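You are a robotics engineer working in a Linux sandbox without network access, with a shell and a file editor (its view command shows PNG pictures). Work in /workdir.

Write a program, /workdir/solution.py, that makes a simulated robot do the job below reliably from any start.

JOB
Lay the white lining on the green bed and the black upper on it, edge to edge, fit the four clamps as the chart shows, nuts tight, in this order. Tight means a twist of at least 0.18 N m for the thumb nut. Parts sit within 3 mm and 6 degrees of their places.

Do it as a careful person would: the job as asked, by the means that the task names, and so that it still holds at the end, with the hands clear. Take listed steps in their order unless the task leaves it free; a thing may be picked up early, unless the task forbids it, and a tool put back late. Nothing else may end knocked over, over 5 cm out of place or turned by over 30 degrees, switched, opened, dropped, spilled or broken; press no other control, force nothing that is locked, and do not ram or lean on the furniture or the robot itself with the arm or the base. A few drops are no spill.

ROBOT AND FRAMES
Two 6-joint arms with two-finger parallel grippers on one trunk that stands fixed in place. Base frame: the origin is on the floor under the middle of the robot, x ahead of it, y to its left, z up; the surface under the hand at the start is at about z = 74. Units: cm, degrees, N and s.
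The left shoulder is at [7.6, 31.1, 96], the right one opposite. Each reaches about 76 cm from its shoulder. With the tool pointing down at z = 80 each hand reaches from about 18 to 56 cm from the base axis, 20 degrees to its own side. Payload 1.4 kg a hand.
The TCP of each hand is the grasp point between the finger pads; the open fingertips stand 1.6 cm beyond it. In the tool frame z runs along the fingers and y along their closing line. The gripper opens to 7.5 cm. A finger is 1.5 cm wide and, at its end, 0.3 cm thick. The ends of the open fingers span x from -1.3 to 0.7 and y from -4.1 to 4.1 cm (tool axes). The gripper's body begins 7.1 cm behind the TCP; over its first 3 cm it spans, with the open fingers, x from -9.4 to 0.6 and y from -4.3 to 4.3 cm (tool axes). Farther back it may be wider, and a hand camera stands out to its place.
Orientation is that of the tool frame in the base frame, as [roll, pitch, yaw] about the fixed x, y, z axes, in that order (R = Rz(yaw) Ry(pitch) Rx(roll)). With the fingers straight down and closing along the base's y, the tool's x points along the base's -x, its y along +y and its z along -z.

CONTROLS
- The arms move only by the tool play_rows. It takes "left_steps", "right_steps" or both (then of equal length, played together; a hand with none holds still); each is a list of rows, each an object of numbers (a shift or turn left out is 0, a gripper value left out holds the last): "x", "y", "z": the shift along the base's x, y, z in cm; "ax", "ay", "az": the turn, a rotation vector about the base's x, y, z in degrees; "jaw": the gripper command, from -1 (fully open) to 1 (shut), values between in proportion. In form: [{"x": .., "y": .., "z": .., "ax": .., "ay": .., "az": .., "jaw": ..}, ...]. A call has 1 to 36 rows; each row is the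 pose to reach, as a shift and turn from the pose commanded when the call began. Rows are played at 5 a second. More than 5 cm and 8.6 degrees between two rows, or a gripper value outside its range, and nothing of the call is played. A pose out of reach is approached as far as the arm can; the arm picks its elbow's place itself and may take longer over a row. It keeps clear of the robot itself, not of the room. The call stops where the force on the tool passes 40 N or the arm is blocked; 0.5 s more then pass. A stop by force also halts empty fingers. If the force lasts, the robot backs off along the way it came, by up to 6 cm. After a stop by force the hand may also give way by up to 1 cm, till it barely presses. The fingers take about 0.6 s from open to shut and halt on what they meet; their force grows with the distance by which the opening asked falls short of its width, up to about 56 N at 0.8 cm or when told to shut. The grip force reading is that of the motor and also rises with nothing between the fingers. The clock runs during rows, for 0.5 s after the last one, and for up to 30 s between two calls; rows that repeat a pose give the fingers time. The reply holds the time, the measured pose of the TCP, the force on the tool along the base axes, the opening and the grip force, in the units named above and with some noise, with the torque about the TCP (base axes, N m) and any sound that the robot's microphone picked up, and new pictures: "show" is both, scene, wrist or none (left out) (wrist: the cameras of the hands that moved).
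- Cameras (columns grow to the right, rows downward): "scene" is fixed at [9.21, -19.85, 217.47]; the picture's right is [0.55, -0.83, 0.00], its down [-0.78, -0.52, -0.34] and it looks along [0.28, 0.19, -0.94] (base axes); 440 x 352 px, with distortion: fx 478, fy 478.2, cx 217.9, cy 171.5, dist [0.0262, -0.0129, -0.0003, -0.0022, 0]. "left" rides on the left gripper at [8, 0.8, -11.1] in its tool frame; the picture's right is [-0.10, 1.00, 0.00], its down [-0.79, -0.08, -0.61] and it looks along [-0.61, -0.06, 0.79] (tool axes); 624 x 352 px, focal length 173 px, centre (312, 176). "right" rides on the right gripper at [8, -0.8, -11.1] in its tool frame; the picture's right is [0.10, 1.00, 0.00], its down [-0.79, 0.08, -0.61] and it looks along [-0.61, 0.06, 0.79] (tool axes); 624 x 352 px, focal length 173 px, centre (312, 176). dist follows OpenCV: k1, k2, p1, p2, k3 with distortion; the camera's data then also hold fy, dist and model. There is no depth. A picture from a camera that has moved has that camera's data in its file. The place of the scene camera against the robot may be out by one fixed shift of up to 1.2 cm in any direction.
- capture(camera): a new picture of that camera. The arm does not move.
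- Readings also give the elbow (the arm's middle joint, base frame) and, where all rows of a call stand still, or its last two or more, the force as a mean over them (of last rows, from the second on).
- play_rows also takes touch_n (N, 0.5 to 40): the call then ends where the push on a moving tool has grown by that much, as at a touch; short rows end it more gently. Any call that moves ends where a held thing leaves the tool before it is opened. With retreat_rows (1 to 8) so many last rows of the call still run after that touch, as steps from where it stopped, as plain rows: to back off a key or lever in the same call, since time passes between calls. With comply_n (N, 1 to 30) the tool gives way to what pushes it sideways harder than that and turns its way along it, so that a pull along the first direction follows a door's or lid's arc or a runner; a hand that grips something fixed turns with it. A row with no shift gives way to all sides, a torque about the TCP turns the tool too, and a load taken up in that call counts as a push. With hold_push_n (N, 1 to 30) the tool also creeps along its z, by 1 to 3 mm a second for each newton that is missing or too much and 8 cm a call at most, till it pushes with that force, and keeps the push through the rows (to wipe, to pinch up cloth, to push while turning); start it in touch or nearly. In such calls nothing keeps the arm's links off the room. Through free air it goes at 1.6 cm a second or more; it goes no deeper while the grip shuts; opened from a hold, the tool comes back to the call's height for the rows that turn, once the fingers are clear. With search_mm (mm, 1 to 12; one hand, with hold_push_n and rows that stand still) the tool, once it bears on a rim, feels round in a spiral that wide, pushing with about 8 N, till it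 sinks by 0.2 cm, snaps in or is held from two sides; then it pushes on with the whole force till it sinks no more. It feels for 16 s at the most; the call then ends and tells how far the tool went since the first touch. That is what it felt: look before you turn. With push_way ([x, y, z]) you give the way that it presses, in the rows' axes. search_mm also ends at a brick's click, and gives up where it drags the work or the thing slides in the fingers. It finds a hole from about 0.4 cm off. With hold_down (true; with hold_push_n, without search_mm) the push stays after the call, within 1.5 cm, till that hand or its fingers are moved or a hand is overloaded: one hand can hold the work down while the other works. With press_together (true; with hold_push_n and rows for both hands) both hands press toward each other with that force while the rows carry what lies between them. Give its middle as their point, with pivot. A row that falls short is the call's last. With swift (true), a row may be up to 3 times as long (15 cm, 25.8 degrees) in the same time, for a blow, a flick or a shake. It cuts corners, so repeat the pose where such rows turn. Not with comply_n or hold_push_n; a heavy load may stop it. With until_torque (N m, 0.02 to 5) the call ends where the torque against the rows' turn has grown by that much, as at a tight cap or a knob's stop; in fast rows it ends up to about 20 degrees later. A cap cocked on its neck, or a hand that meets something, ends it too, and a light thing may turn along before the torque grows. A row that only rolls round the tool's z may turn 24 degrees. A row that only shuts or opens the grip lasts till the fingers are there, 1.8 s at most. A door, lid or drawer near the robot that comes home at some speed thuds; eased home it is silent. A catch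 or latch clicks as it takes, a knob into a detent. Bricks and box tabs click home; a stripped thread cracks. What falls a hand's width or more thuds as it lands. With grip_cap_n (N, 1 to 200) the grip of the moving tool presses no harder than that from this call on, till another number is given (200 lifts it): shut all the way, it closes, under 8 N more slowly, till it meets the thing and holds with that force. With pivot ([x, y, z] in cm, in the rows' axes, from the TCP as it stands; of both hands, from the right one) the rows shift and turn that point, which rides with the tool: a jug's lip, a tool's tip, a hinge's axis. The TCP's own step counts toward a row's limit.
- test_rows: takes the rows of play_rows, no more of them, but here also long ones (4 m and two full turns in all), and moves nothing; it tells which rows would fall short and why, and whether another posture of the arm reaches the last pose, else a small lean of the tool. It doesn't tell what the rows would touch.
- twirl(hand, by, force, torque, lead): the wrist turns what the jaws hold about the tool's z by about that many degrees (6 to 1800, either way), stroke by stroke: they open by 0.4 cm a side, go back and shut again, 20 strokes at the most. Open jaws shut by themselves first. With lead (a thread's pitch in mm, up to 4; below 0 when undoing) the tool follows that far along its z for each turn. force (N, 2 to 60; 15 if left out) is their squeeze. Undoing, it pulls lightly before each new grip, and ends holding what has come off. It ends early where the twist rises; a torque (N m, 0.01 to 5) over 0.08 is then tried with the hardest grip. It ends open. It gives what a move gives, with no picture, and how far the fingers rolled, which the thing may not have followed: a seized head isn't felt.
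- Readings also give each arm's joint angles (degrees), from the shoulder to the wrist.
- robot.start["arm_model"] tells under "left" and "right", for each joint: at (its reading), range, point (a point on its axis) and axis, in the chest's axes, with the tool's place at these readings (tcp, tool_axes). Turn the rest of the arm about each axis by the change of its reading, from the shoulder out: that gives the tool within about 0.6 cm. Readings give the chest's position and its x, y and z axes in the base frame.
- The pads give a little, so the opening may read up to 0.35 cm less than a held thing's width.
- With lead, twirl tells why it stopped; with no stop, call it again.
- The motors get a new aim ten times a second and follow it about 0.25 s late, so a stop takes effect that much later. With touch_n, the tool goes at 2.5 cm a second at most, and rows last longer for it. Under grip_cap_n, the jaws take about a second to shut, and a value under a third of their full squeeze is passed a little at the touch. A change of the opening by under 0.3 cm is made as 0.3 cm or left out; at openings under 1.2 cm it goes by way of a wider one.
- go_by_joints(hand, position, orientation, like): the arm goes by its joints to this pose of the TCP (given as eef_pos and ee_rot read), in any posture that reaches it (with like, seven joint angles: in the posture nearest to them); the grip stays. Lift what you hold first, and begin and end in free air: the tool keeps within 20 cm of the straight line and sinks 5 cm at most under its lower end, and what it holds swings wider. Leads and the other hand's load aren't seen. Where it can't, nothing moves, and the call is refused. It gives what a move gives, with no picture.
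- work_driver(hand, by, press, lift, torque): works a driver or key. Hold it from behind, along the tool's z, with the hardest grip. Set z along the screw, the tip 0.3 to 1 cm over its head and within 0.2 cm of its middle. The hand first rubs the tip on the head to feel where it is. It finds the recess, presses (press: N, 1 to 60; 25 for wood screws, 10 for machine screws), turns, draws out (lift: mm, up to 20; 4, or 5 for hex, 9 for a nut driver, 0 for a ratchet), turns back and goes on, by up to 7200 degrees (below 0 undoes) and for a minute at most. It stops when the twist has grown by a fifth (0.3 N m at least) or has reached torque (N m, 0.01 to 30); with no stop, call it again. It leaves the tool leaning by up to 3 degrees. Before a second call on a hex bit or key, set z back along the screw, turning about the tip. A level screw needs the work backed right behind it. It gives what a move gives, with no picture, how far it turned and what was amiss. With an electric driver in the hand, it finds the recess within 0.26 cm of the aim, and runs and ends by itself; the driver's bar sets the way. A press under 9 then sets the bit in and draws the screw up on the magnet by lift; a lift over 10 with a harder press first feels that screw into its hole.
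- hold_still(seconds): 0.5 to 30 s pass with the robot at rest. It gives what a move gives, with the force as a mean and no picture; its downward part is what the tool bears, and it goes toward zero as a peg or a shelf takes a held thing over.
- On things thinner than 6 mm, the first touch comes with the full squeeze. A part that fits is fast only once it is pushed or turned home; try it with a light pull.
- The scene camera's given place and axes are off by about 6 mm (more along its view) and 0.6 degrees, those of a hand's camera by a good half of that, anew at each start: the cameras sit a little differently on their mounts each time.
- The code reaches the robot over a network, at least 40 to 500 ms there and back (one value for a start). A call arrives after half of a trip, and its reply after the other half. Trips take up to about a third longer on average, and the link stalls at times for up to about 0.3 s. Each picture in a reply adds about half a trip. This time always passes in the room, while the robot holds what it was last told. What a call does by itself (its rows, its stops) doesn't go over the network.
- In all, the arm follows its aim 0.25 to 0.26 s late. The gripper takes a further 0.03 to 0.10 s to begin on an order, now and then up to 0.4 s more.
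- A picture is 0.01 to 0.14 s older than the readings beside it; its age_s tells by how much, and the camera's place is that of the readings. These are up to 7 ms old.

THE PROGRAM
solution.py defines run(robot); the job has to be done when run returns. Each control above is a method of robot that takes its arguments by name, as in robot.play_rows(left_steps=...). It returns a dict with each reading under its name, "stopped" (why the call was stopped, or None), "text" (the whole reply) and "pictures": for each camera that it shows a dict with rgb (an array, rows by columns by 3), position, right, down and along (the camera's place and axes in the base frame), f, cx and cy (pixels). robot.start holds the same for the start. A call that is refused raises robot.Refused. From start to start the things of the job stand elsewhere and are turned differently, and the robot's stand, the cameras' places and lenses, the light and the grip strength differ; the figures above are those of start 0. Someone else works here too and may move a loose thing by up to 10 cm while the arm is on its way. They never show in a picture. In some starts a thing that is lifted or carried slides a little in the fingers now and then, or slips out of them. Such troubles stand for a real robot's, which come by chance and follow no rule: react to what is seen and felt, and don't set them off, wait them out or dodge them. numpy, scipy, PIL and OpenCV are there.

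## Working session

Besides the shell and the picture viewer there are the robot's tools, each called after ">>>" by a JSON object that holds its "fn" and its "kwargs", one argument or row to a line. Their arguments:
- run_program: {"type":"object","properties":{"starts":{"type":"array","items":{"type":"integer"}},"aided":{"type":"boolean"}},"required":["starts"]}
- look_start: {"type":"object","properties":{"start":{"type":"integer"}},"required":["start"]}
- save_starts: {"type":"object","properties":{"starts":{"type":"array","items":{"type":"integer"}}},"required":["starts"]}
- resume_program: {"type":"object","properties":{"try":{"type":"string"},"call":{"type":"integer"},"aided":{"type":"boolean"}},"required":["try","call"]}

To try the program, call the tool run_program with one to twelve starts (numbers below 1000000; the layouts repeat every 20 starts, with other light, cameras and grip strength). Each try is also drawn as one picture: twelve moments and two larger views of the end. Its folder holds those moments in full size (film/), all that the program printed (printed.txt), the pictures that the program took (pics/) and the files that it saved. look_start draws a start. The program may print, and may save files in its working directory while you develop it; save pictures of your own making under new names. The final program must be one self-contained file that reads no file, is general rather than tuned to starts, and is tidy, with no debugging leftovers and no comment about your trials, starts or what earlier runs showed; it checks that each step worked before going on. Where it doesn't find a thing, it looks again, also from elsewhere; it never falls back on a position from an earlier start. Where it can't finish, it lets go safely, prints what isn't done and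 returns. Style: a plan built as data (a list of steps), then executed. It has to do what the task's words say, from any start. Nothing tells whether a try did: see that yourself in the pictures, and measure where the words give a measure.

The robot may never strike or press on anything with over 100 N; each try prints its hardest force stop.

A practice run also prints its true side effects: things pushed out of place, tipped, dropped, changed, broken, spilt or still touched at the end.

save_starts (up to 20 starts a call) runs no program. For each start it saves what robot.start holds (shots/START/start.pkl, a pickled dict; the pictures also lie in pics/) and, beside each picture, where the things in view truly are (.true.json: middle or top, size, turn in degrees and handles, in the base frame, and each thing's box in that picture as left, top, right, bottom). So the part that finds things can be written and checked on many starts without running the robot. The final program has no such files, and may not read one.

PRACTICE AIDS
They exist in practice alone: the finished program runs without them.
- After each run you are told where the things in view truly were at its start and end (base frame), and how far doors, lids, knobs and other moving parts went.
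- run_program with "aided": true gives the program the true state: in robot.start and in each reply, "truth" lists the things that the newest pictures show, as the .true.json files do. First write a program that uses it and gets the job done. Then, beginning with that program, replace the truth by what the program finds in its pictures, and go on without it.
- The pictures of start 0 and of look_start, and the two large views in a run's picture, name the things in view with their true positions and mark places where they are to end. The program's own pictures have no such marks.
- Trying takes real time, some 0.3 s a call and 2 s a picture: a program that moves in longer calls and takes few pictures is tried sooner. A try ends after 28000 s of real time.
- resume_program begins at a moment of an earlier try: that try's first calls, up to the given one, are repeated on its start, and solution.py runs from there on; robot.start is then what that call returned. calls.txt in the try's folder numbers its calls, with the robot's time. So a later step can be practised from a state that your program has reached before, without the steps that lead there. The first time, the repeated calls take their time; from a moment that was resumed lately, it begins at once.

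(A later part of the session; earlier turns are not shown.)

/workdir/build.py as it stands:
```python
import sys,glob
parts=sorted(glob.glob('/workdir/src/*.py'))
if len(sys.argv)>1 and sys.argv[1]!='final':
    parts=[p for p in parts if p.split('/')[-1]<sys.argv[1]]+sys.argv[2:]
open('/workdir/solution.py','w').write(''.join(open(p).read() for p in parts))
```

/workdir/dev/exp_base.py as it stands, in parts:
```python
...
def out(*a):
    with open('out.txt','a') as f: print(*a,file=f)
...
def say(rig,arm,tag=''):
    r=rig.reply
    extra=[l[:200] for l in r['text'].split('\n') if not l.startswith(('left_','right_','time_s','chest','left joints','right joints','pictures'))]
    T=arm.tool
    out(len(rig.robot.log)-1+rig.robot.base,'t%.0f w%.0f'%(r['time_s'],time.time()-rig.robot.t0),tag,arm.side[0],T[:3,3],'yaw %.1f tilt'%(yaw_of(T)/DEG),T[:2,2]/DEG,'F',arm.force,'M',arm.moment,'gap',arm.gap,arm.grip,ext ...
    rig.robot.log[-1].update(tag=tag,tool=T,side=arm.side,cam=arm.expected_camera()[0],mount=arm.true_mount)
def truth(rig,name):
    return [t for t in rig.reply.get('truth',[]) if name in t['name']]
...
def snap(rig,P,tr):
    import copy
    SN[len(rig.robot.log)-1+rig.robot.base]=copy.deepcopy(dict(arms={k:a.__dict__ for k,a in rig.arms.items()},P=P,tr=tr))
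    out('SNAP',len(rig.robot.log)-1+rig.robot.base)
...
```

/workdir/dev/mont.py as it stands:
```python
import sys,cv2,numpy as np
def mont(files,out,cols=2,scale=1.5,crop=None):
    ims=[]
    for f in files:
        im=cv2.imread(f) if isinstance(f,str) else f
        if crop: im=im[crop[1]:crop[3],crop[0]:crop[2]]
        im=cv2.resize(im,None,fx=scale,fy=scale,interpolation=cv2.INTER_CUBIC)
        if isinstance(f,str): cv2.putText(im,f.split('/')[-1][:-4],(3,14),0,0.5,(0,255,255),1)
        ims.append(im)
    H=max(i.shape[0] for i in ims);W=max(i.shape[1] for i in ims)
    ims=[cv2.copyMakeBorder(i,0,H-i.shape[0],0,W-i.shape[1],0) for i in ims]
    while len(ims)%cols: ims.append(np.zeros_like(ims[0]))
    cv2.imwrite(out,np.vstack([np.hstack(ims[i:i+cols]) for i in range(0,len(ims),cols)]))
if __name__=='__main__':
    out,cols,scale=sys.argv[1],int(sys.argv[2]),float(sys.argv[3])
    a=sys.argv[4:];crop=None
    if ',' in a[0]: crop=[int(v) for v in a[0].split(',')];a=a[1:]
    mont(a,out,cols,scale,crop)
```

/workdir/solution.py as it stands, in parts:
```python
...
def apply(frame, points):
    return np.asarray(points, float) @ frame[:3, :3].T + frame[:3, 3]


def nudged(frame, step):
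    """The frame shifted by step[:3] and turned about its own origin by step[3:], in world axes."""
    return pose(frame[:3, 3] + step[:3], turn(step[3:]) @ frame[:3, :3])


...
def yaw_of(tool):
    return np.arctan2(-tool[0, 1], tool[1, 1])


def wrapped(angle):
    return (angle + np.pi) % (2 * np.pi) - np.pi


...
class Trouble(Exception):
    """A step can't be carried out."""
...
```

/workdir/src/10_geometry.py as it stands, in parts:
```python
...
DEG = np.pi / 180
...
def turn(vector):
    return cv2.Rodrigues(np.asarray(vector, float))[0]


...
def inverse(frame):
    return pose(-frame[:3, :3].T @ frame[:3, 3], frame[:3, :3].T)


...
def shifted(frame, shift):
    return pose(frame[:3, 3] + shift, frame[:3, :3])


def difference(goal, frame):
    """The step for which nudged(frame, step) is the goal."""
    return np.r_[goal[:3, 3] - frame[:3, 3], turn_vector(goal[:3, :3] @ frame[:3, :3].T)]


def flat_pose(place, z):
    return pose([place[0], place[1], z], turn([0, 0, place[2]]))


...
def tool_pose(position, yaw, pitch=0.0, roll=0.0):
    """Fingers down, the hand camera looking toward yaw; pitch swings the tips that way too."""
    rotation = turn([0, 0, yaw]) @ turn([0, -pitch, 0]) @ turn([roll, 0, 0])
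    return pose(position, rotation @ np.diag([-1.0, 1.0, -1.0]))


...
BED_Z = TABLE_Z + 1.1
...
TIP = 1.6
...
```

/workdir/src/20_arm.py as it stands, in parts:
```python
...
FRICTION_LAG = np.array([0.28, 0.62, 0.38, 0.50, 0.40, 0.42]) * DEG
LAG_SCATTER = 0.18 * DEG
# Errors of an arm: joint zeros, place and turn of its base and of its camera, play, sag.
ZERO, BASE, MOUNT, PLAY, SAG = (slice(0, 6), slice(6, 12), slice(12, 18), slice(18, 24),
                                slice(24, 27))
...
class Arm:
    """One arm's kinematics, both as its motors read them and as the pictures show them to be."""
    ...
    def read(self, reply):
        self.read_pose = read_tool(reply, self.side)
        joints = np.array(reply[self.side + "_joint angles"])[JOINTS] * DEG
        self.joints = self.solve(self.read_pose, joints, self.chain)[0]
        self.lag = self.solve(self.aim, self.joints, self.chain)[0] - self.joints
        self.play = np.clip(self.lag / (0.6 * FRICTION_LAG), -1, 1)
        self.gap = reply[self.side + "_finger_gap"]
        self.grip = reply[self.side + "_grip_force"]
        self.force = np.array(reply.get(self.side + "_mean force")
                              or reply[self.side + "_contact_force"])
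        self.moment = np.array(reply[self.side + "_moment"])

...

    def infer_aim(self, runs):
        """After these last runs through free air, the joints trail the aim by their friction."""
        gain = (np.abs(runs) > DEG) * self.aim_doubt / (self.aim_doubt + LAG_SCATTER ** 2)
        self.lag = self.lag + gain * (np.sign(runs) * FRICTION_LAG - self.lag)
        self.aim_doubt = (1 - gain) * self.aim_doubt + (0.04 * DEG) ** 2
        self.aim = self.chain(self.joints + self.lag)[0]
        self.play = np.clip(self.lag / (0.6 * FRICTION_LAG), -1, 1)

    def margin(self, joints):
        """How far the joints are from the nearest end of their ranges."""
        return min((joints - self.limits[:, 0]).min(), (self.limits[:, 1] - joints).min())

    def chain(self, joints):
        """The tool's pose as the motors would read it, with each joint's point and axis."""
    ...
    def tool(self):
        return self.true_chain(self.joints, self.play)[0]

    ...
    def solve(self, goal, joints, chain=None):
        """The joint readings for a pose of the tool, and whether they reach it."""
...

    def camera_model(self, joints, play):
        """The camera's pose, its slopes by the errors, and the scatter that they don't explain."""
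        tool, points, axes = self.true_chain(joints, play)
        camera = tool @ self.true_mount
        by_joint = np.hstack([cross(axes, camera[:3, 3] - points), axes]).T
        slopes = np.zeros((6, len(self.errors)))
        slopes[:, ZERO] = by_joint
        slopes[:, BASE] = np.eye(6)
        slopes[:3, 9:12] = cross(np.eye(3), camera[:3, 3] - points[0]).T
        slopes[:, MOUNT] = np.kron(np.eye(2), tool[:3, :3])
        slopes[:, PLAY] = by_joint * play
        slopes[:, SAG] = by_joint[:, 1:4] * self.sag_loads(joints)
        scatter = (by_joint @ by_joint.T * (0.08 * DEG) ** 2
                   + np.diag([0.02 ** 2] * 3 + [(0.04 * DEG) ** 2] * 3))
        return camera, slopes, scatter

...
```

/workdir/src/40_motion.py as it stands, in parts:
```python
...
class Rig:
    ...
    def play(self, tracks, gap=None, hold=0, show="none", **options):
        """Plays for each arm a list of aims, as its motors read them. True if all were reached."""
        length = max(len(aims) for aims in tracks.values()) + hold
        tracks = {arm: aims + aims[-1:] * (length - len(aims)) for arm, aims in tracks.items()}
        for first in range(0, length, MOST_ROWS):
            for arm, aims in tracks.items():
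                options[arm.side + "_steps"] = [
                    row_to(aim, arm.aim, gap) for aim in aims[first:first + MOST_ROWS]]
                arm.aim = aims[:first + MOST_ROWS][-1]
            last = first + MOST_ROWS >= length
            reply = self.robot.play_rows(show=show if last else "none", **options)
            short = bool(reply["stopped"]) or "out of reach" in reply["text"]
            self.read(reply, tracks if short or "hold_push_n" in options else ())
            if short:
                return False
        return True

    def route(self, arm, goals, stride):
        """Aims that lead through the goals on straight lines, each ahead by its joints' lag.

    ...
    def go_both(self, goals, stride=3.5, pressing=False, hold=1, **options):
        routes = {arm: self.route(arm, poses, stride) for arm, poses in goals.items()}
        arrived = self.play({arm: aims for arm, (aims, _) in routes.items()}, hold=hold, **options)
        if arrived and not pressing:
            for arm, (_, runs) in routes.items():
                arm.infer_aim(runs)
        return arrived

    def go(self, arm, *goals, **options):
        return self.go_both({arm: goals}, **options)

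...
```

View /workdir/v/a.png

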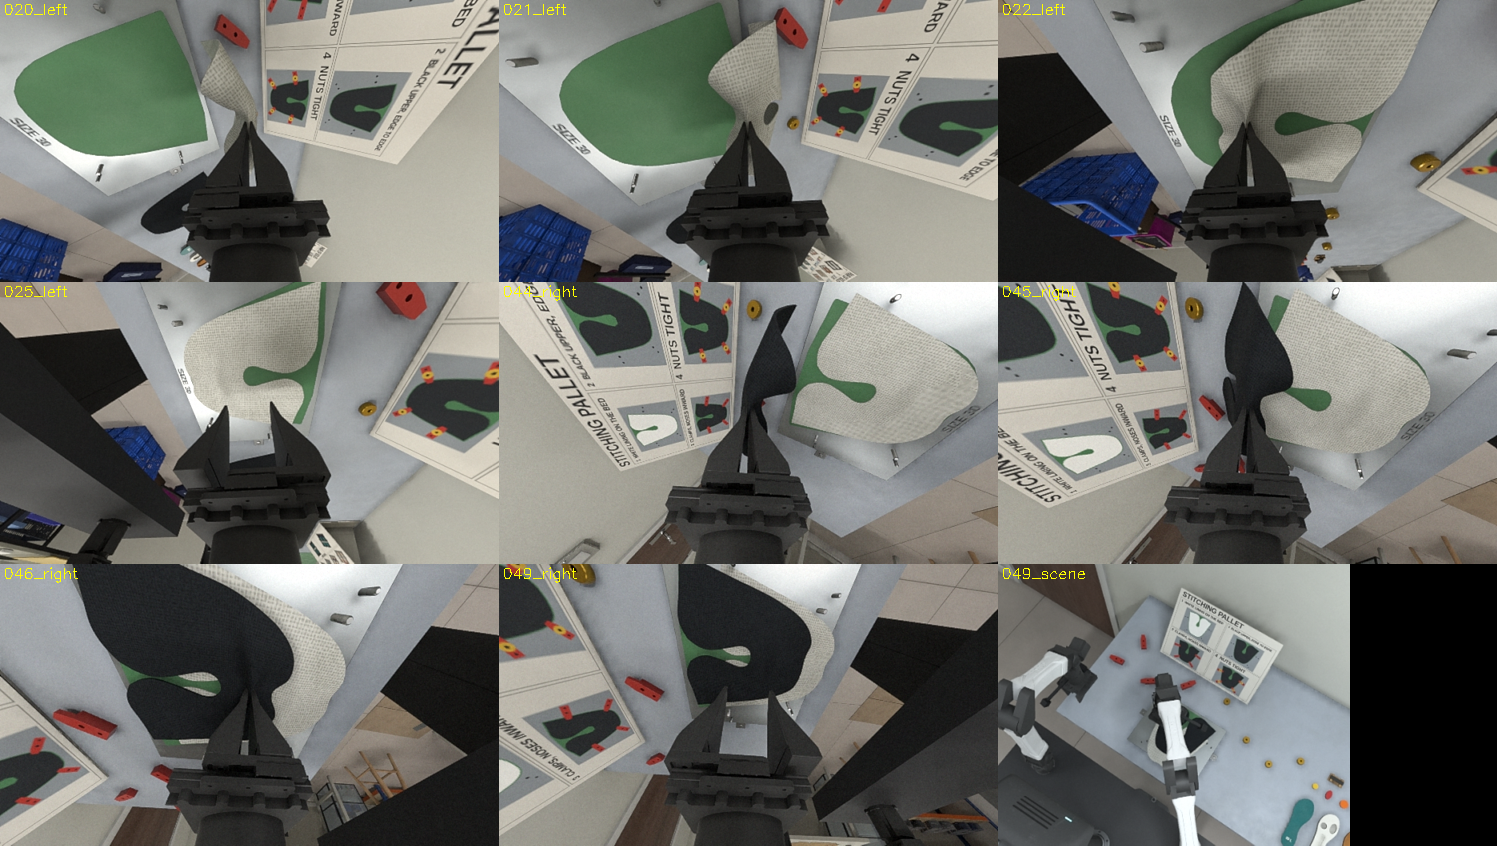

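```bash
cd /workdir/runs/008_start0/pics && python3 - <<'E'
import cv2,sys
sys.path.insert(0,'/workdir/dev')
from mont import mont
a=cv2.imread('025_left.png')[0:200,200:440];b=cv2.imread('044_right.png')[0:220,360:620];c=cv2.imread('049_right.png')[0:200,200:440]
mont([a,b,c],'/workdir/v/a.png',3,2)
E
cd /workdir; python3 - <<'E'
p='src/40_motion.py'
s=open(p).read()
s=s.replace('''            short = bool(reply["stopped"]) or "out of reach" in reply["text"]
            self.read(reply, tracks if short or "hold_push_n" in options else ())
            if short:
                return False
''','''            short = bool(reply["stopped"]) or "out of reach" in reply["text"]
            self.read(reply, tracks if short else ())
            if short:
                return False
            if "hold_push_n" in options:
                for arm in tracks:
                    arm.follow_push(options["hold_push_n"])
''')
open(p,'w').write(s)
p='src/20_arm.py'
s=open(p).read()
s=s.replace('''    def infer_aim(self''','''    def follow_push(self, force):
        """The robot has moved the commanded pose along the tool till it presses with this force."""
        along = self.aim[:3, 2]
        ahead = along @ (self.aim[:3, 3] - self.read_pose[:3, 3])
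        self.set_aim(shifted(self.aim, along * ((force + 3) / STIFFNESS - ahead)))
        self.aim_doubt = np.maximum(self.aim_doubt, (0.3 * DEG) ** 2)

    def set_aim(self, aim):
        self.aim = aim
        self.lag = self.solve(aim, self.joints, self.chain)[0] - self.joints
        self.play = np.clip(self.lag / (0.6 * FRICTION_LAG), -1, 1)

    def infer_aim(self''')
s=s.replace('''        self.lag = self.solve(self.aim, self.joints, self.chain)[0] - self.joints
        self.play = np.clip(self.lag / (0.6 * FRICTION_LAG), -1, 1)
        self.gap''','''        self.set_aim(self.aim)
        self.gap''')
s=s.replace('''        self.lag = self.lag + gain * (np.sign(runs) * FRICTION_LAG - self.lag)
''','''        lag = self.lag + gain * (np.sign(runs) * FRICTION_LAG - self.lag)
''').replace('''        self.aim = self.chain(self.joints + self.lag)[0]
        self.play = np.clip(self.lag / (0.6 * FRICTION_LAG), -1, 1)
''','''        self.set_aim(self.chain(self.joints + lag)[0])
''').replace("LAG_SCATTER = 0.18 * DEG\n","LAG_SCATTER = 0.18 * DEG\nSTIFFNESS = 15.0\n")
open(p,'w').write(s)
E
python3 - <<'E'
import pickle,numpy as np
log=pickle.load(open('/workdir/runs/008_start0/log.pkl','rb'))
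print([ (i,l['name'],l['r'].get('stopped')) for i,l in enumerate(log) if l['r'].get('stopped')])
E
head -30 runs/008_start0/calls.txt | tail -14 | cut -c1-150
cat > dev/e3.py <<'E'

OWN=np.array([(9.3,-10.9),(9.3,10.9),(-8.8,4.8),(-8.8,-4.8)])
def T(rig,P):
    for t in truth(rig,'junior'):
        c=np.array(t['own_corners'])
        if abs(t['centre'][1]-P[1])<15: out('      ',t['name'][7:],(c[:,:2]-P[:2]-OWN).round(1).tolist(),c[:,2],t['top_z'],t['lies_open'])
def cloth_place(rig,name):
    c=np.array(truth(rig,name)[0]['own_corners'])[:,:2];m=OWN.mean(0);s=(OWN-m).T@(c-c.mean(0))
    yaw=np.arctan2(s[0,1]-s[1,0],s[0,0]+s[1,1]);return np.r_[c.mean(0)-turn([0,0,yaw])[:2,:2]@m,yaw]
def drag(rig,a,F0,F1,z,spot=(3,0),gap=7.5,depth=0.45,yaw=None):
    yaw=-a.sign*0*DEG if yaw is None else yaw
    G=F0@tool_pose([*spot,z+TIP+0.1],yaw)
    rig.go(a,shifted(G,[0,0,3.5]),shifted(G,[0,0,0.5]),gap=gap)
    rig.go(a,shifted(G,[0,0,-depth]),stride=0.5,pressing=True);say(rig,a,'press')
    S=a.tool;goal=F1@inverse(F0)@S;goal[2,3]=G[2,3]-depth
    for k in range(3):
        rig.go(a,goal,stride=0.4,pressing=True);e=difference(goal,a.tool);say(rig,a,'drag err %s %.1f'%(e[:2],e[5]/DEG))
        if np.abs(e[:2]).max()<0.08 and abs(e[5])<0.4*DEG:break
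    rig.go(a,shifted(a.tool,[0,0,0.6]),shifted(a.tool,[0,0,3]),tool_pose([F1[0,3],F1[1,3]+a.sign*3,86],yaw),show='wrist')
def experiment(robot,rig,L,R,P,tr):
    a=L
    for k in range(3):
        pl=cloth_place(rig,'lining');out('place',pl[:2]-P[:2],pl[2]/DEG)
        drag(rig,a,flat_pose(pl,0),flat_pose(P,0),BED_Z+0.2);T(rig,P)
    rig.go(a,tool_pose([30,a.sign*36,90],0));snap(rig,P,tr)
E
echo "008_start0 18" > dev/resume.txt; python3 build.py 50 dev/exp_base.py dev/e3.py && python3 -c "import solution"
```

```text
[]
17 50.0 s play_rows
18 51.7 s play_rows
19 53.4 s play_rows
20 55.2 s play_rows
21 56.8 s play_rows
22 58.3 s play_rows
23 60.0 s play_rows
24 61.7 s play_rows
25 63.3 s play_rows
26 64.9 s play_rows
27 68.3 s play_rows
28 71.9 s play_rows
29 74.1 s play_rows
30 80.1 s play_rows
```

View /workdir/v/a.png

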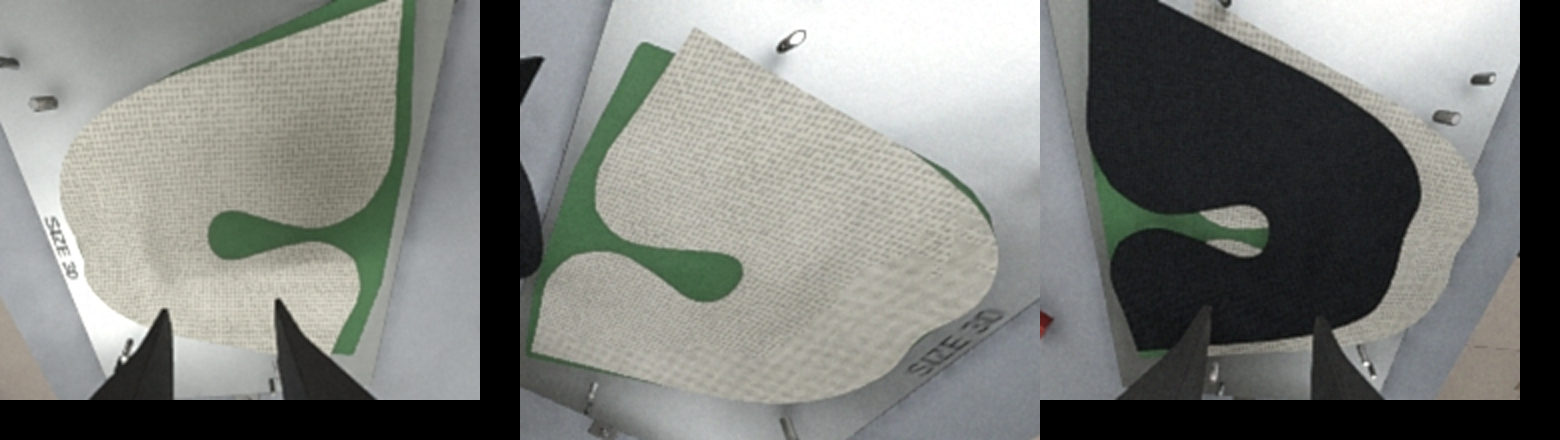

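>>> {"fn": "resume_program", "kwargs": {
  "try": "008_start0",
  "call": 18,
  "aided": true
}}

```text
start 0: the program ran to its end; ended at 52 s after 0 calls; force stops 0; side effects: none; picture: runs/009_start0/film.png
truly, at the start (base frame, cm): junior lining middle [40.2, 31.0, 74.1], its own corners [[48.5, 20.1, 74.1], [48.5, 41.9, 74.1], [30.4, 35.8, 74.1], [30.4, 26.2, 74.1]], 100% lying open; junior upper middle [40.2, -32.0, 74.2], its own corners [[48.5, -42.9, 74.2], [48.5, -21.1, 74.2], [30.4, -27.2, 74.2], [30.4, -36.8, 74.2]], 100% lying open; finger clamp middle [55.5, 37.9, 74.8], turned -83.0 degrees; finger clamp middle [68.3, 33.4, 74.8], turned -142.0 degrees; finger clamp middle [62.4, 7.2, 74.8], turned 144.0 degrees; finger clamp middle [54.7, 21.6, 74.8], turned -54.0 degrees; thumb nut middle [55.5, -23.7, 74.7], turned -59.0 degrees; thumb nut middle [59.7, -44.7, 74.7], turned -146.0 degrees; thumb nut middle [64.9, -9.4, 74.7], turned -104.0 degrees; thumb nut middle [52.1, -35.3, 74.7], turned 144.0 degrees
truly, at the end (base frame, cm): junior lining middle [42.7, -0.6, 75.2], its own corners [[49.9, -12.3, 75.2], [51.8, 9.8, 75.2], [33.4, 4.6, 75.2], [32.8, -4.2, 75.2]], 100% lying open; junior upper middle [40.2, -32.0, 74.2], its own corners [[48.5, -42.9, 74.2], [48.5, -21.1, 74.2], [30.4, -27.2, 74.2], [30.4, -36.8, 74.2]], 100% lying open; finger clamp middle [55.5, 37.9, 74.8], turned -83.0 degrees; finger clamp middle [68.3, 33.4, 74.8], turned -142.0 degrees; finger clamp middle [62.4, 7.2, 74.8], turned 144.0 degrees; finger clamp middle [54.7, 21.6, 74.8], turned -54.0 degrees; thumb nut middle [55.5, -23.7, 74.7], turned -59.0 degrees; thumb nut middle [59.7, -44.7, 74.7], turned -146.0 degrees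; thumb nut middle [64.9, -9.4, 74.7], turned -104.0 degrees; thumb nut middle [52.1, -35.3, 74.7], turned 144.0 degrees; left insole middle [39.4, -53.6, 75.2], turned -90.0 degrees; left midsole middle [39.4, -63.4, 74.7], turned -90.0 degrees; side pad middle [54.5, -53.5, 74.4], turned -90.0 degrees; chart middle [78.1, 4.1, 87.3], turned -90.0 degrees; ball pad middle [54.5, -59.0, 74.4], turned -90.0 degrees; heel cushion middle [54.5, -65.0, 74.4], turned -90.0 degrees
^^^^^^
  File "solution.py", line 702, in go
    return self.go_both({arm: goals}, **options)
           ~~~~~~~~~~~~^^^^^^^^^^^^^^^^^^^^^^^^^
  File "solution.py", line 694, in go_both
    routes = {arm: self.route(arm, poses, stride) for arm, poses in goals.items()}
                   ~~~~~~~~~~^^^^^^^^^^^^^^^^^^^^
  File "solution.py", line 681, in route
    raise Trouble("the %s arm can't reach %s" % (arm.side, tool[:3, 3].round()))
<run_path>.Trouble: the left arm can't reach [43. -1. 85.]
```

```bash
cd /workdir && D=$(ls -d runs/* | tail -1); cat $D/out.txt | cut -c1-330; ls $D/pics/*.png | xargs -n1 basename | tr '\n' ' '
```

```text
place [-0.97 -0.02] -4.713546012491058
027_left.png 027_scene.png 
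```

```bash
cd /workdir && python3 - <<'E'
p='src/20_arm.py'
s=open(p).read()
s=s.replace('''    def camera_model(self''','''    def bearing(self, position):
        """The direction from the shoulder to this position."""
        return np.arctan2(position[1] - self.points[0, 1], position[0] - self.points[0, 0])

    def reaches(self, tool, spare=3 * DEG):
        usual = np.array([-self.bearing(tool[:3, 3]), 30 * DEG, 100 * DEG, 50 * DEG, 90 * DEG, 0])
        usual[5] = wrapped(usual[0] + yaw_of(tool))
        joints, reached = self.solve(tool, usual)
        return reached and self.margin(joints) > spare

    def leaned(self, tool, angle):
        """The pose with its fingers swung away from the shoulder."""
        bearing = self.bearing(tool[:3, 3])
        return nudged(tool, angle * np.array([0, 0, 0, np.sin(bearing), -np.cos(bearing), 0]))

    def eased(self, tool):
        """The pose, leaned as far as the arm needs to reach it."""
        for angle in np.arange(0, 61, 5) * DEG:
            if self.reaches(self.leaned(tool, angle)):
                return self.leaned(tool, angle)
        raise Trouble("the %s arm can't reach %s" % (self.side, tool[:3, 3].round()))

    def camera_model(self''')
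open(p,'w').write(s)
p='dev/e3.py'
s=open(p).read()
s=s.replace('''    yaw=-a.sign*0*DEG if yaw is None else yaw
    G=F0@tool_pose([*spot,z+TIP+0.1],yaw)
    rig.go(a,shifted(G,[0,0,3.5]),''','''    p=apply(F0,[*spot,z+TIP+0.1]);yaw=a.bearing(p)
    G=tool_pose(p,yaw,10*DEG)
    rig.go(a,a.eased(shifted(G,[0,0,3.5])),''').replace("tool_pose([F1[0,3],F1[1,3]+a.sign*3,86],yaw),show","a.eased(tool_pose([F1[0,3],F1[1,3]+a.sign*3,86],yaw)),show")
open(p,'w').write(s)
E
python3 build.py 50 dev/exp_base.py dev/e3.py && python3 - <<'E'
import sys,pickle;sys.path.insert(0,'/workdir')
from solution import *
st=pickle.load(open('/workdir/shots/0/start.pkl','rb'))
a=Arm(st,'left')
print(a.limits/DEG)
for z in (76,78,80,84,88,92):
    row=[]
    for r in (20,24,44,48,50,52,54,56,58,60,62,64,66,68,70):
        try:
            T=a.eased(tool_pose([6+r,30,z],0));row.append('%d:%d'%(r,round(np.arccos(-T[2,2])/DEG)))
        except Trouble: row.append('%d:-'%r)
    print(z,' '.join(row))
E
```

```text
[[-148.  173.]
 [ -88.  118.]
 [   2.  175.]
 [ -88.   88.]
 [   2.  178.]
 [-118.  118.]]
76 20:0 24:0 44:0 48:0 50:5 52:10 54:15 56:20 58:25 60:30 62:35 64:40 66:45 68:50 70:55
78 20:0 24:0 44:0 48:0 50:5 52:10 54:15 56:20 58:25 60:30 62:35 64:40 66:45 68:50 70:55
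80 20:0 24:0 44:0 48:0 50:5 52:10 54:15 56:20 58:25 60:30 62:35 64:40 66:45 68:50 70:55
84 20:0 24:0 44:0 48:5 50:10 52:15 54:15 56:20 58:25 60:30 62:35 64:40 66:45 68:50 70:55
88 20:0 24:0 44:0 48:5 50:10 52:15 54:20 56:25 58:30 60:35 62:40 64:45 66:45 68:50 70:60
92 20:0 24:0 44:5 48:10 50:15 52:20 54:25 56:30 58:30 60:35 62:40 64:45 66:50 68:55 70:60
```

>>> {"fn": "resume_program", "kwargs": {
  "try": "008_start0",
  "call": 18,
  "aided": true
}}

```text
start 0: the program ran to its end; ended at 81 s after 19 calls; force stops 0; side effects: none; picture: runs/010_start0/film.png
truly, at the start (base frame, cm): junior lining middle [40.2, 31.0, 74.1], its own corners [[48.5, 20.1, 74.1], [48.5, 41.9, 74.1], [30.4, 35.8, 74.1], [30.4, 26.2, 74.1]], 100% lying open; junior upper middle [40.2, -32.0, 74.2], its own corners [[48.5, -42.9, 74.2], [48.5, -21.1, 74.2], [30.4, -27.2, 74.2], [30.4, -36.8, 74.2]], 100% lying open; finger clamp middle [55.5, 37.9, 74.8], turned -83.0 degrees; finger clamp middle [68.3, 33.4, 74.8], turned -142.0 degrees; finger clamp middle [62.4, 7.2, 74.8], turned 144.0 degrees; finger clamp middle [54.7, 21.6, 74.8], turned -54.0 degrees; thumb nut middle [55.5, -23.7, 74.7], turned -59.0 degrees; thumb nut middle [59.7, -44.7, 74.7], turned -146.0 degrees; thumb nut middle [64.9, -9.4, 74.7], turned -104.0 degrees; thumb nut middle [52.1, -35.3, 74.7], turned 144.0 degrees
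truly, at the end (base frame, cm): junior lining middle [43.7, -0.9, 75.2], its own corners [[51.8, -12.0, 75.2], [51.9, 10.2, 75.2], [34.1, 3.6, 75.2], [34.0, -5.3, 75.2]], 100% lying open; junior upper middle [40.2, -32.0, 74.2], its own corners [[48.5, -42.9, 74.2], [48.5, -21.1, 74.2], [30.4, -27.2, 74.2], [30.4, -36.8, 74.2]], 100% lying open; finger clamp middle [55.5, 37.9, 74.8], turned -83.0 degrees; finger clamp middle [68.3, 33.4, 74.8], turned -142.0 degrees; finger clamp middle [62.4, 7.2, 74.8], turned 144.0 degrees; finger clamp middle [54.7, 21.6, 74.8], turned -54.0 degrees; thumb nut middle [55.5, -23.7, 74.7], turned -59.0 degrees; thumb nut middle [59.7, -44.7, 74.7], turned -146.0 degrees; thumb nut middle [64.9, -9.4, 74.7], turned -104.0 degrees; thumb nut middle [52.1, -35.3, 74.7], turned 144.0 degrees; left insole middle [39.4, -53.6, 75.2], turned -90.0 degrees; insole rest middle [39.3, -53.7, 74.5], turned -90.0 degrees; left midsole middle [39.4, -63.4, 74.7], turned -90.0 degrees; side pad middle [54.5, -53.5, 74.4], turned -90.0 degrees; ball pad middle [54.5, -59.0, 74.4], turned -90.0 degrees; heel cushion middle [54.5, -65.0, 74.4], turned -90.0 degrees
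```

```bash
cd /workdir && D=$(ls -d runs/* | tail -1); cat $D/out.txt | cut -c1-330; ls $D/pics/*.png | xargs -n1 basename | tr '\n' ' '
```

```text
place [-0.97 -0.02] -4.713546012491058
20 t56 w8 press l [44.7  -0.78 77.15] yaw -38.5 tilt [ 7.85 -6.11] F [-3.1  2.6  2.5] M [0.08 0.05 0.05] gap 7.46 0.0 
21 t57 w12 drag err [0.15 0.1 ] 0.3 l [45.53 -0.6  77.17] yaw -34.0 tilt [ 8.11 -5.34] F [-9.3  7.2  0.8] M [-0.09  0.   -0.07] gap 7.46 0.0 
22 t58 w16 drag err [0.14 0.1 ] -0.1 l [45.54 -0.61 77.14] yaw -33.6 tilt [ 8.11 -5.37] F [-3.   1.8  5.3] M [ 0.03  0.05 -0.03] gap 7.46 0.1 
23 t60 w20 drag err [0.14 0.11] 0.1 l [45.54 -0.62 77.12] yaw -33.9 tilt [ 8.01 -5.49] F [ 1.6 -2.1  6.2] M [0.11 0.03 0.04] gap 7.46 0.1 
       lining [[-1.2, -0.6], [-0.2, -0.3], [-0.2, -0.0], [-0.5, 0.7]] [75.2 75.2 75.2 75.2] 75.9 1.0
place [-0.52 -0.06] -2.5387751170628166
26 t64 w30 press l [45.19 -0.43 77.14] yaw -38.1 tilt [ 7.7  -5.66] F [ 2.7 -0.3  3.5] M [-0.1   0.13  0.03] gap 7.46 0.0 
27 t66 w35 drag err [0.26 0.12] 0.5 l [45.45 -0.36 77.2 ] yaw -36.0 tilt [ 7.46 -5.11] F [ 5.1 -4.2  1.4] M [ 0.    0.12 -0.07] gap 7.46 0.2 
28 t67 w39 drag err [0.3  0.09] 0.4 l [45.41 -0.33 77.1 ] yaw -35.9 tilt [ 7.41 -5.18] F [ 1.2 -2.1  5.7] M [-0.03  0.01 -0.06] gap 7.46 0.1 
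29 t68 w42 drag err [0.26 0.1 ] -0.2 l [45.45 -0.34 77.1 ] yaw -35.3 tilt [ 7.42 -5.2 ] F [-0.6 -1.2  4.4] M [ 0.02  0.06 -0.07] gap 7.46 0.1 
       lining [[-0.6, -0.4], [-0.4, -0.0], [-0.2, -0.4], [-0.2, 0.3]] [75.2 75.2 75.2 75.2] 75.9 1.0
place [-0.35 -0.14] -0.4621288538925587
32 t72 w54 press l [45.53 -0.6  77.14] yaw -37.9 tilt [ 8.19 -6.15] F [-4.1  4.3  4. ] M [-0.03 -0.01  0.05] gap 7.46 0.0 
33 t74 w57 drag err [-0.04  0.31] 0.2 l [45.92 -0.74 77.14] yaw -37.6 tilt [ 8.43 -6.19] F [-8.8  6.6  3. ] M [-0.08  0.06 -0.04] gap 7.46 0.1 
34 t75 w61 drag err [-0.04  0.29] 0.2 l [45.93 -0.72 77.11] yaw -37.7 tilt [ 8.29 -6.66] F [-11.3   6.7   3. ] M [ 0.03 -0.14  0.08] gap 7.46 0.1 
35 t76 w65 drag err [-0.07  0.32] 0.1 l [45.95 -0.75 77.12] yaw -37.6 tilt [ 8.54 -6.53] F [-2.8  1.   4.6] M [ 0.09 -0.01 -0.04] gap 7.46 0.0 
       lining [[-0.2, -0.6], [-0.1, -0.2], [0.2, -0.7], [0.1, -0.0]] [75.2 75.2 75.2 75.2] 75.9 1.0
SNAP 37
028_left.png 028_scene.png 035_left.png 043_left.png 050_left.png 
```

```bash
cd /workdir && python3 dev/mont.py v/a.png 2 2 160,0,560,240 runs/010_start0/pics/043_left.png runs/010_start0/pics/050_left.png; ls runs/010_start0 runs/010_start0/film
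```

```text
runs/010_start0:
calls.txt
film
film.png
log.pkl
out.txt
pics
printed.txt
snaps.pkl
solution.py

runs/010_start0/film:
00_50s.png
01_52s.png
02_52s.png
03_57s.png
04_63s.png
05_63s.png
06_68s.png
07_68s.png
08_74s.png
09_81s.png
10_81s.png
11_81s.png
```

View /workdir/v/a.png

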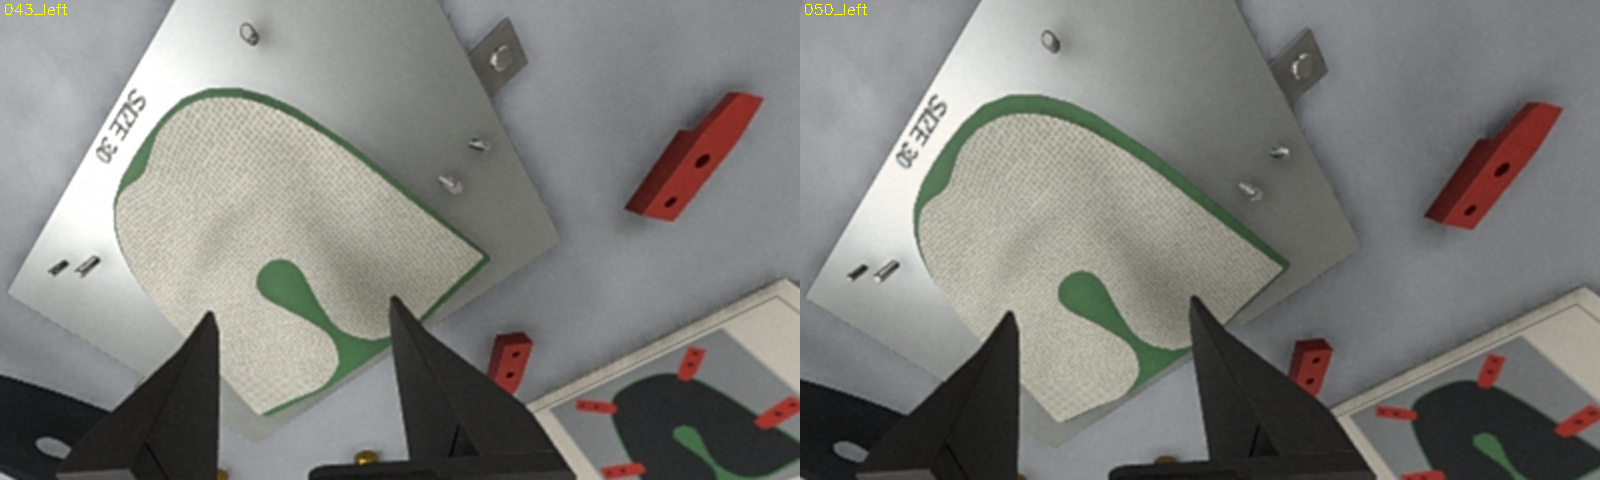

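View /workdir/runs/010_start0/film.png

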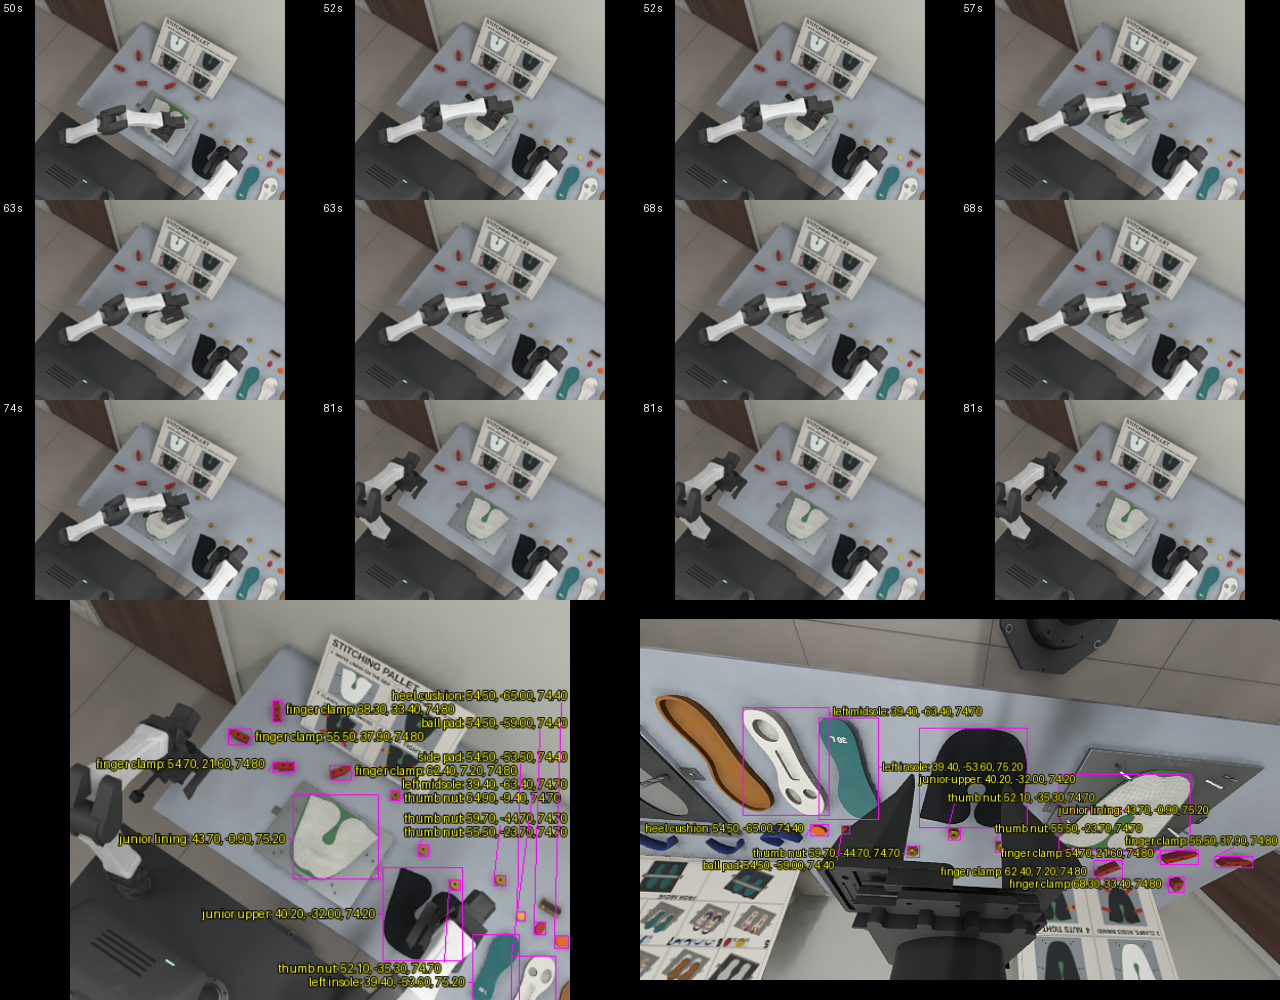

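```bash
cd /workdir
cat > dev/e4.py <<'E'

def experiment(robot,rig,L,R,P,tr):
    rec=[]
    rng=np.random.default_rng(0)
    tg={L:tool_pose([44,10,82],-40*DEG),R:tool_pose([34,-12,82],40*DEG)}
    rig.go_both({a:[g] for a,g in tg.items()})
    q={a:a.solve(a.aim,a.joints,a.chain)[0] for a in(L,R)}
    steps=[0.15]*10+[-0.15]*14+[0.4]*6+[-0.4]*6+[1.5,1.5,-1.5,-1.5,1.5,-1.5,3,-3,3,-3]
    for s in steps:
        for a in(L,R): q[a]=q[a]+s*DEG*np.array([1,1,-1,1,1,1])
        rig.play({a:[a.chain(q[a])[0]] for a in(L,R)},hold=0)
        rec.append((s,[((q[a])/DEG,a.joints/DEG,a.force) for a in(L,R)]))
    pickle.dump(rec,open('rec.pkl','wb'))
E
echo "008_start0 9" > dev/resume.txt; python3 build.py 50 dev/exp_base.py dev/e4.py && python3 -c "import solution"
```

```text
(no output)
```

>>> {"fn": "resume_program", "kwargs": {
  "try": "008_start0",
  "call": 9
}}

```text
start 0: the program ran to its end; ended at 65 s after 47 calls; force stops 0; side effects: none; picture: runs/011_start0/film.png
truly, at the start (base frame, cm): junior lining middle [40.2, 31.0, 74.1], its own corners [[48.5, 20.1, 74.1], [48.5, 41.9, 74.1], [30.4, 35.8, 74.1], [30.4, 26.2, 74.1]], 100% lying open; junior upper middle [40.2, -32.0, 74.2], its own corners [[48.5, -42.9, 74.2], [48.5, -21.1, 74.2], [30.4, -27.2, 74.2], [30.4, -36.8, 74.2]], 100% lying open; finger clamp middle [55.5, 37.9, 74.8], turned -83.0 degrees; finger clamp middle [68.3, 33.4, 74.8], turned -142.0 degrees; finger clamp middle [62.4, 7.2, 74.8], turned 144.0 degrees; finger clamp middle [54.7, 21.6, 74.8], turned -54.0 degrees; thumb nut middle [55.5, -23.7, 74.7], turned -59.0 degrees; thumb nut middle [59.7, -44.7, 74.7], turned -146.0 degrees; thumb nut middle [64.9, -9.4, 74.7], turned -104.0 degrees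; thumb nut middle [52.1, -35.3, 74.7], turned 144.0 degrees
truly, at the end (base frame, cm): junior lining middle [40.2, 31.0, 74.1], its own corners [[48.5, 20.1, 74.1], [48.5, 41.9, 74.1], [30.4, 35.8, 74.1], [30.4, 26.2, 74.1]], 100% lying open; junior upper middle [40.2, -32.0, 74.2], its own corners [[48.5, -42.9, 74.2], [48.5, -21.1, 74.2], [30.4, -27.2, 74.2], [30.4, -36.8, 74.2]], 100% lying open; finger clamp middle [55.5, 37.9, 74.8], turned -83.0 degrees; finger clamp middle [68.3, 33.4, 74.8], turned -142.0 degrees; finger clamp middle [62.4, 7.2, 74.8], turned 144.0 degrees; finger clamp middle [54.7, 21.6, 74.8], turned -54.0 degrees; thumb nut middle [55.5, -23.7, 74.7], turned -59.0 degrees; thumb nut middle [59.7, -44.7, 74.7], turned -146.0 degrees; thumb nut middle [64.9, -9.4, 74.7], turned -104.0 degrees; thumb nut middle [52.1, -35.3, 74.7], turned 144.0 degrees; chart middle [78.1, 4.1, 87.3], turned -90.0 degrees; left insole middle [39.4, -53.6, 75.2], turned -90.0 degrees
```

```bash
cd /workdir && D=$(ls -d runs/* | tail -1); python3 - <<E
import pickle,numpy as np
np.set_printoptions(precision=2,suppress=True,linewidth=200,sign=' ',floatmode='fixed')
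rec=pickle.load(open('$D/rec.pkl','rb'))
sg=np.array([1,1,-1,1,1,1])
for s,r in rec: print('%5.2f'%s,(r[0][0]-r[0][1])*sg,(r[1][0]-r[1][1])*sg)
E
```

```text
 0.15 [ 0.46  0.71 -0.05  0.21  1.02 -0.18] [ 0.37  1.06  0.70  0.66  0.22 -0.06]
 0.15 [ 0.43  0.49 -0.13  0.02  0.63 -0.02] [ 0.23  0.71  0.50  0.58  0.14  0.10]
 0.15 [ 0.40  0.60 -0.07  0.14  0.69  0.06] [ 0.32  0.92  0.73  0.93  0.40  0.19]
 0.15 [ 0.45  0.65  0.01  0.12  0.79  0.20] [ 0.31  0.80  0.56  0.75  0.43  0.19]
 0.15 [ 0.51  0.84  0.26  0.24  0.91  0.26] [ 0.30  0.66  0.41  0.58  0.55  0.27]
 0.15 [ 0.66  1.06  0.53  0.64  1.11  0.41] [ 0.45  0.87  0.64  0.85  0.71  0.42]
 0.15 [ 0.51  0.53 -0.15 -0.01  1.00  0.36] [ 0.16  0.90  0.73  0.79  0.43  0.33]
 0.15 [ 0.39  0.69  0.07  0.18  0.84  0.44] [ 0.30  1.03  0.84  0.93  0.58  0.48]
 0.15 [ 0.47  0.87  0.21  0.31  0.90  0.52] [ 0.45  1.05  0.90  1.01  0.82  0.63]
 0.15 [ 0.48  0.37 -0.44 -0.36  0.88  0.62] [ 0.36  0.58  0.25  0.40  0.63  0.34]
-0.15 [ 0.49  0.29 -0.59 -0.29  0.80  0.43] [ 0.23  0.48  0.04  0.34  0.39  0.11]
-0.15 [ 0.28 -0.00 -0.86 -0.62  0.61  0.32] [ 0.07  0.35 -0.08  0.20  0.24 -0.05]
-0.15 [ 0.18 -0.05 -0.73 -0.39  0.50  0.12] [ 0.07  0.20 -0.27  0.01  0.19 -0.15]
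-0.15 [ 0.10 -0.25 -0.95 -0.66  0.33  0.04] [ 0.12  0.11 -0.13  0.18  0.15 -0.30]
-0.15 [ 0.02 -0.28 -0.89 -0.63  0.20 -0.13] [-0.09 -0.12 -0.22 -0.12 -0.12 -0.42]
-0.15 [-0.10 -0.56 -0.39 -0.32  0.08 -0.26] [-0.25 -0.23 -0.34 -0.18 -0.27 -0.57]
-0.15 [-0.14 -0.57 -0.30 -0.36 -0.08 -0.30] [-0.10 -0.39 -0.32 -0.17 -0.22 -0.52]
-0.15 [-0.14 -0.86 -0.69 -0.45 -0.08 -0.40] [-0.21 -0.47 -0.38 -0.30 -0.37 -0.63]
-0.15 [-0.22 -0.90 -0.69 -0.45 -0.21 -0.48] [-0.36 -0.63 -0.52 -0.43 -0.52 -0.78]
-0.15 [-0.22 -0.88 -0.34  0.09 -0.17 -0.58] [-0.17 -0.70 -0.21 -0.22 -0.27 -0.29]
-0.15 [-0.26 -1.06 -0.35 -0.10 -0.37 -0.61] [-0.16 -0.84 -0.29 -0.31 -0.42 -0.38]
-0.15 [-0.26 -1.20 -0.52 -0.27 -0.53 -0.61] [-0.31 -0.99 -0.44 -0.46 -0.57 -0.53]
-0.15 [-0.20 -1.32 -0.69 -0.40 -0.26 -0.15] [ 0.03 -0.87 -0.26 -0.29 -0.29 -0.49]
-0.15 [-0.12 -1.28 -0.71 -0.51 -0.07 -0.26] [-0.10 -1.01 -0.39 -0.43 -0.44 -0.63]
 0.40 [ 0.18 -0.81 -0.17 -0.00  0.23  0.13] [ 0.03 -0.60 -0.03 -0.07 -0.14 -0.20]
 0.40 [ 0.33 -0.54 -0.00  0.01  0.56  0.48] [ 0.30 -0.18  0.45  0.29  0.25  0.07]
 0.40 [ 0.50 -0.03  0.24  0.36  0.91  0.76] [ 0.37  0.18  0.51  0.41  0.55  0.15]
 0.40 [ 0.50  0.19  0.02  0.06  0.86  0.34] [ 0.12  0.44  0.57  0.44  0.43  0.19]
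 0.40 [ 0.53  0.60  0.06  0.16  0.97  0.58] [ 0.38  0.91  0.94  1.04  0.86  0.45]
 0.40 [ 0.40  0.56 -0.20 -0.08  0.67  0.44] [ 0.40  0.87  0.62  0.77  0.93  0.58]
-0.40 [ 0.20  0.24 -0.56 -0.25  0.44  0.04] [ 0.06  0.49  0.21  0.35  0.53  0.23]
-0.40 [-0.04 -0.08 -0.84 -0.43  0.07 -0.11] [-0.06  0.11 -0.17  0.04  0.23 -0.18]
-0.40 [-0.07 -0.52 -0.74 -0.61  0.10 -0.23] [-0.38 -0.31 -0.53 -0.29 -0.17 -0.41]
-0.40 [-0.12 -0.91 -0.75 -0.51 -0.38 -0.38] [-0.22 -0.66 -0.28 -0.31 -0.38 -0.35]
-0.40 [-0.00 -1.25 -0.93 -0.73 -0.07 -0.36] [-0.05 -0.98 -0.49 -0.44 -0.27 -0.48]
-0.40 [-0.14 -1.55 -1.21 -0.83 -0.10 -0.18] [-0.07 -0.89 -0.31 -0.48 -0.24 -0.20]
 1.50 [ 0.54 -0.09  0.20  0.37  0.53  0.39] [ 0.33  0.51  0.86  0.76  0.45  0.21]
 1.50 [ 0.39  0.92  0.25  0.31  0.82  0.41] [ 0.28  0.78  0.52  0.59  0.78  0.46]
-1.50 [-0.27 -0.62 -0.78 -0.43 -0.04 -0.23] [-0.29 -0.55 -0.25 -0.14 -0.51 -0.41]
-1.50 [-0.09 -1.80 -1.13 -0.93 -0.42 -0.35] [-0.13 -0.98 -0.27 -0.45 -0.35 -0.46]
 1.50 [ 0.50 -0.37  0.48  0.33  0.49  0.34] [ 0.26  0.39  0.54  0.45  0.44  0.23]
-1.50 [-0.29 -1.27 -0.51 -0.13 -0.03 -0.03] [-0.22 -0.76 -0.05 -0.15 -0.32 -0.44]
 3.00 [ 0.54  1.22  0.42  0.52  0.68  0.58] [ 0.21  1.01  0.65  0.71  0.40  0.09]
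-3.00 [-0.18 -1.78 -1.06 -0.87 -0.11 -0.02] [-0.02 -0.97 -0.12 -0.21 -0.34 -0.24]
 3.00 [ 0.38  0.73  0.29  0.17  0.64  0.31] [ 0.25  0.95  0.76  0.87  0.59  0.33]
-3.00 [-0.28 -1.57 -0.45 -0.43 -0.19 -0.43] [-0.41 -1.05 -0.20 -0.17 -0.74 -0.63]
```

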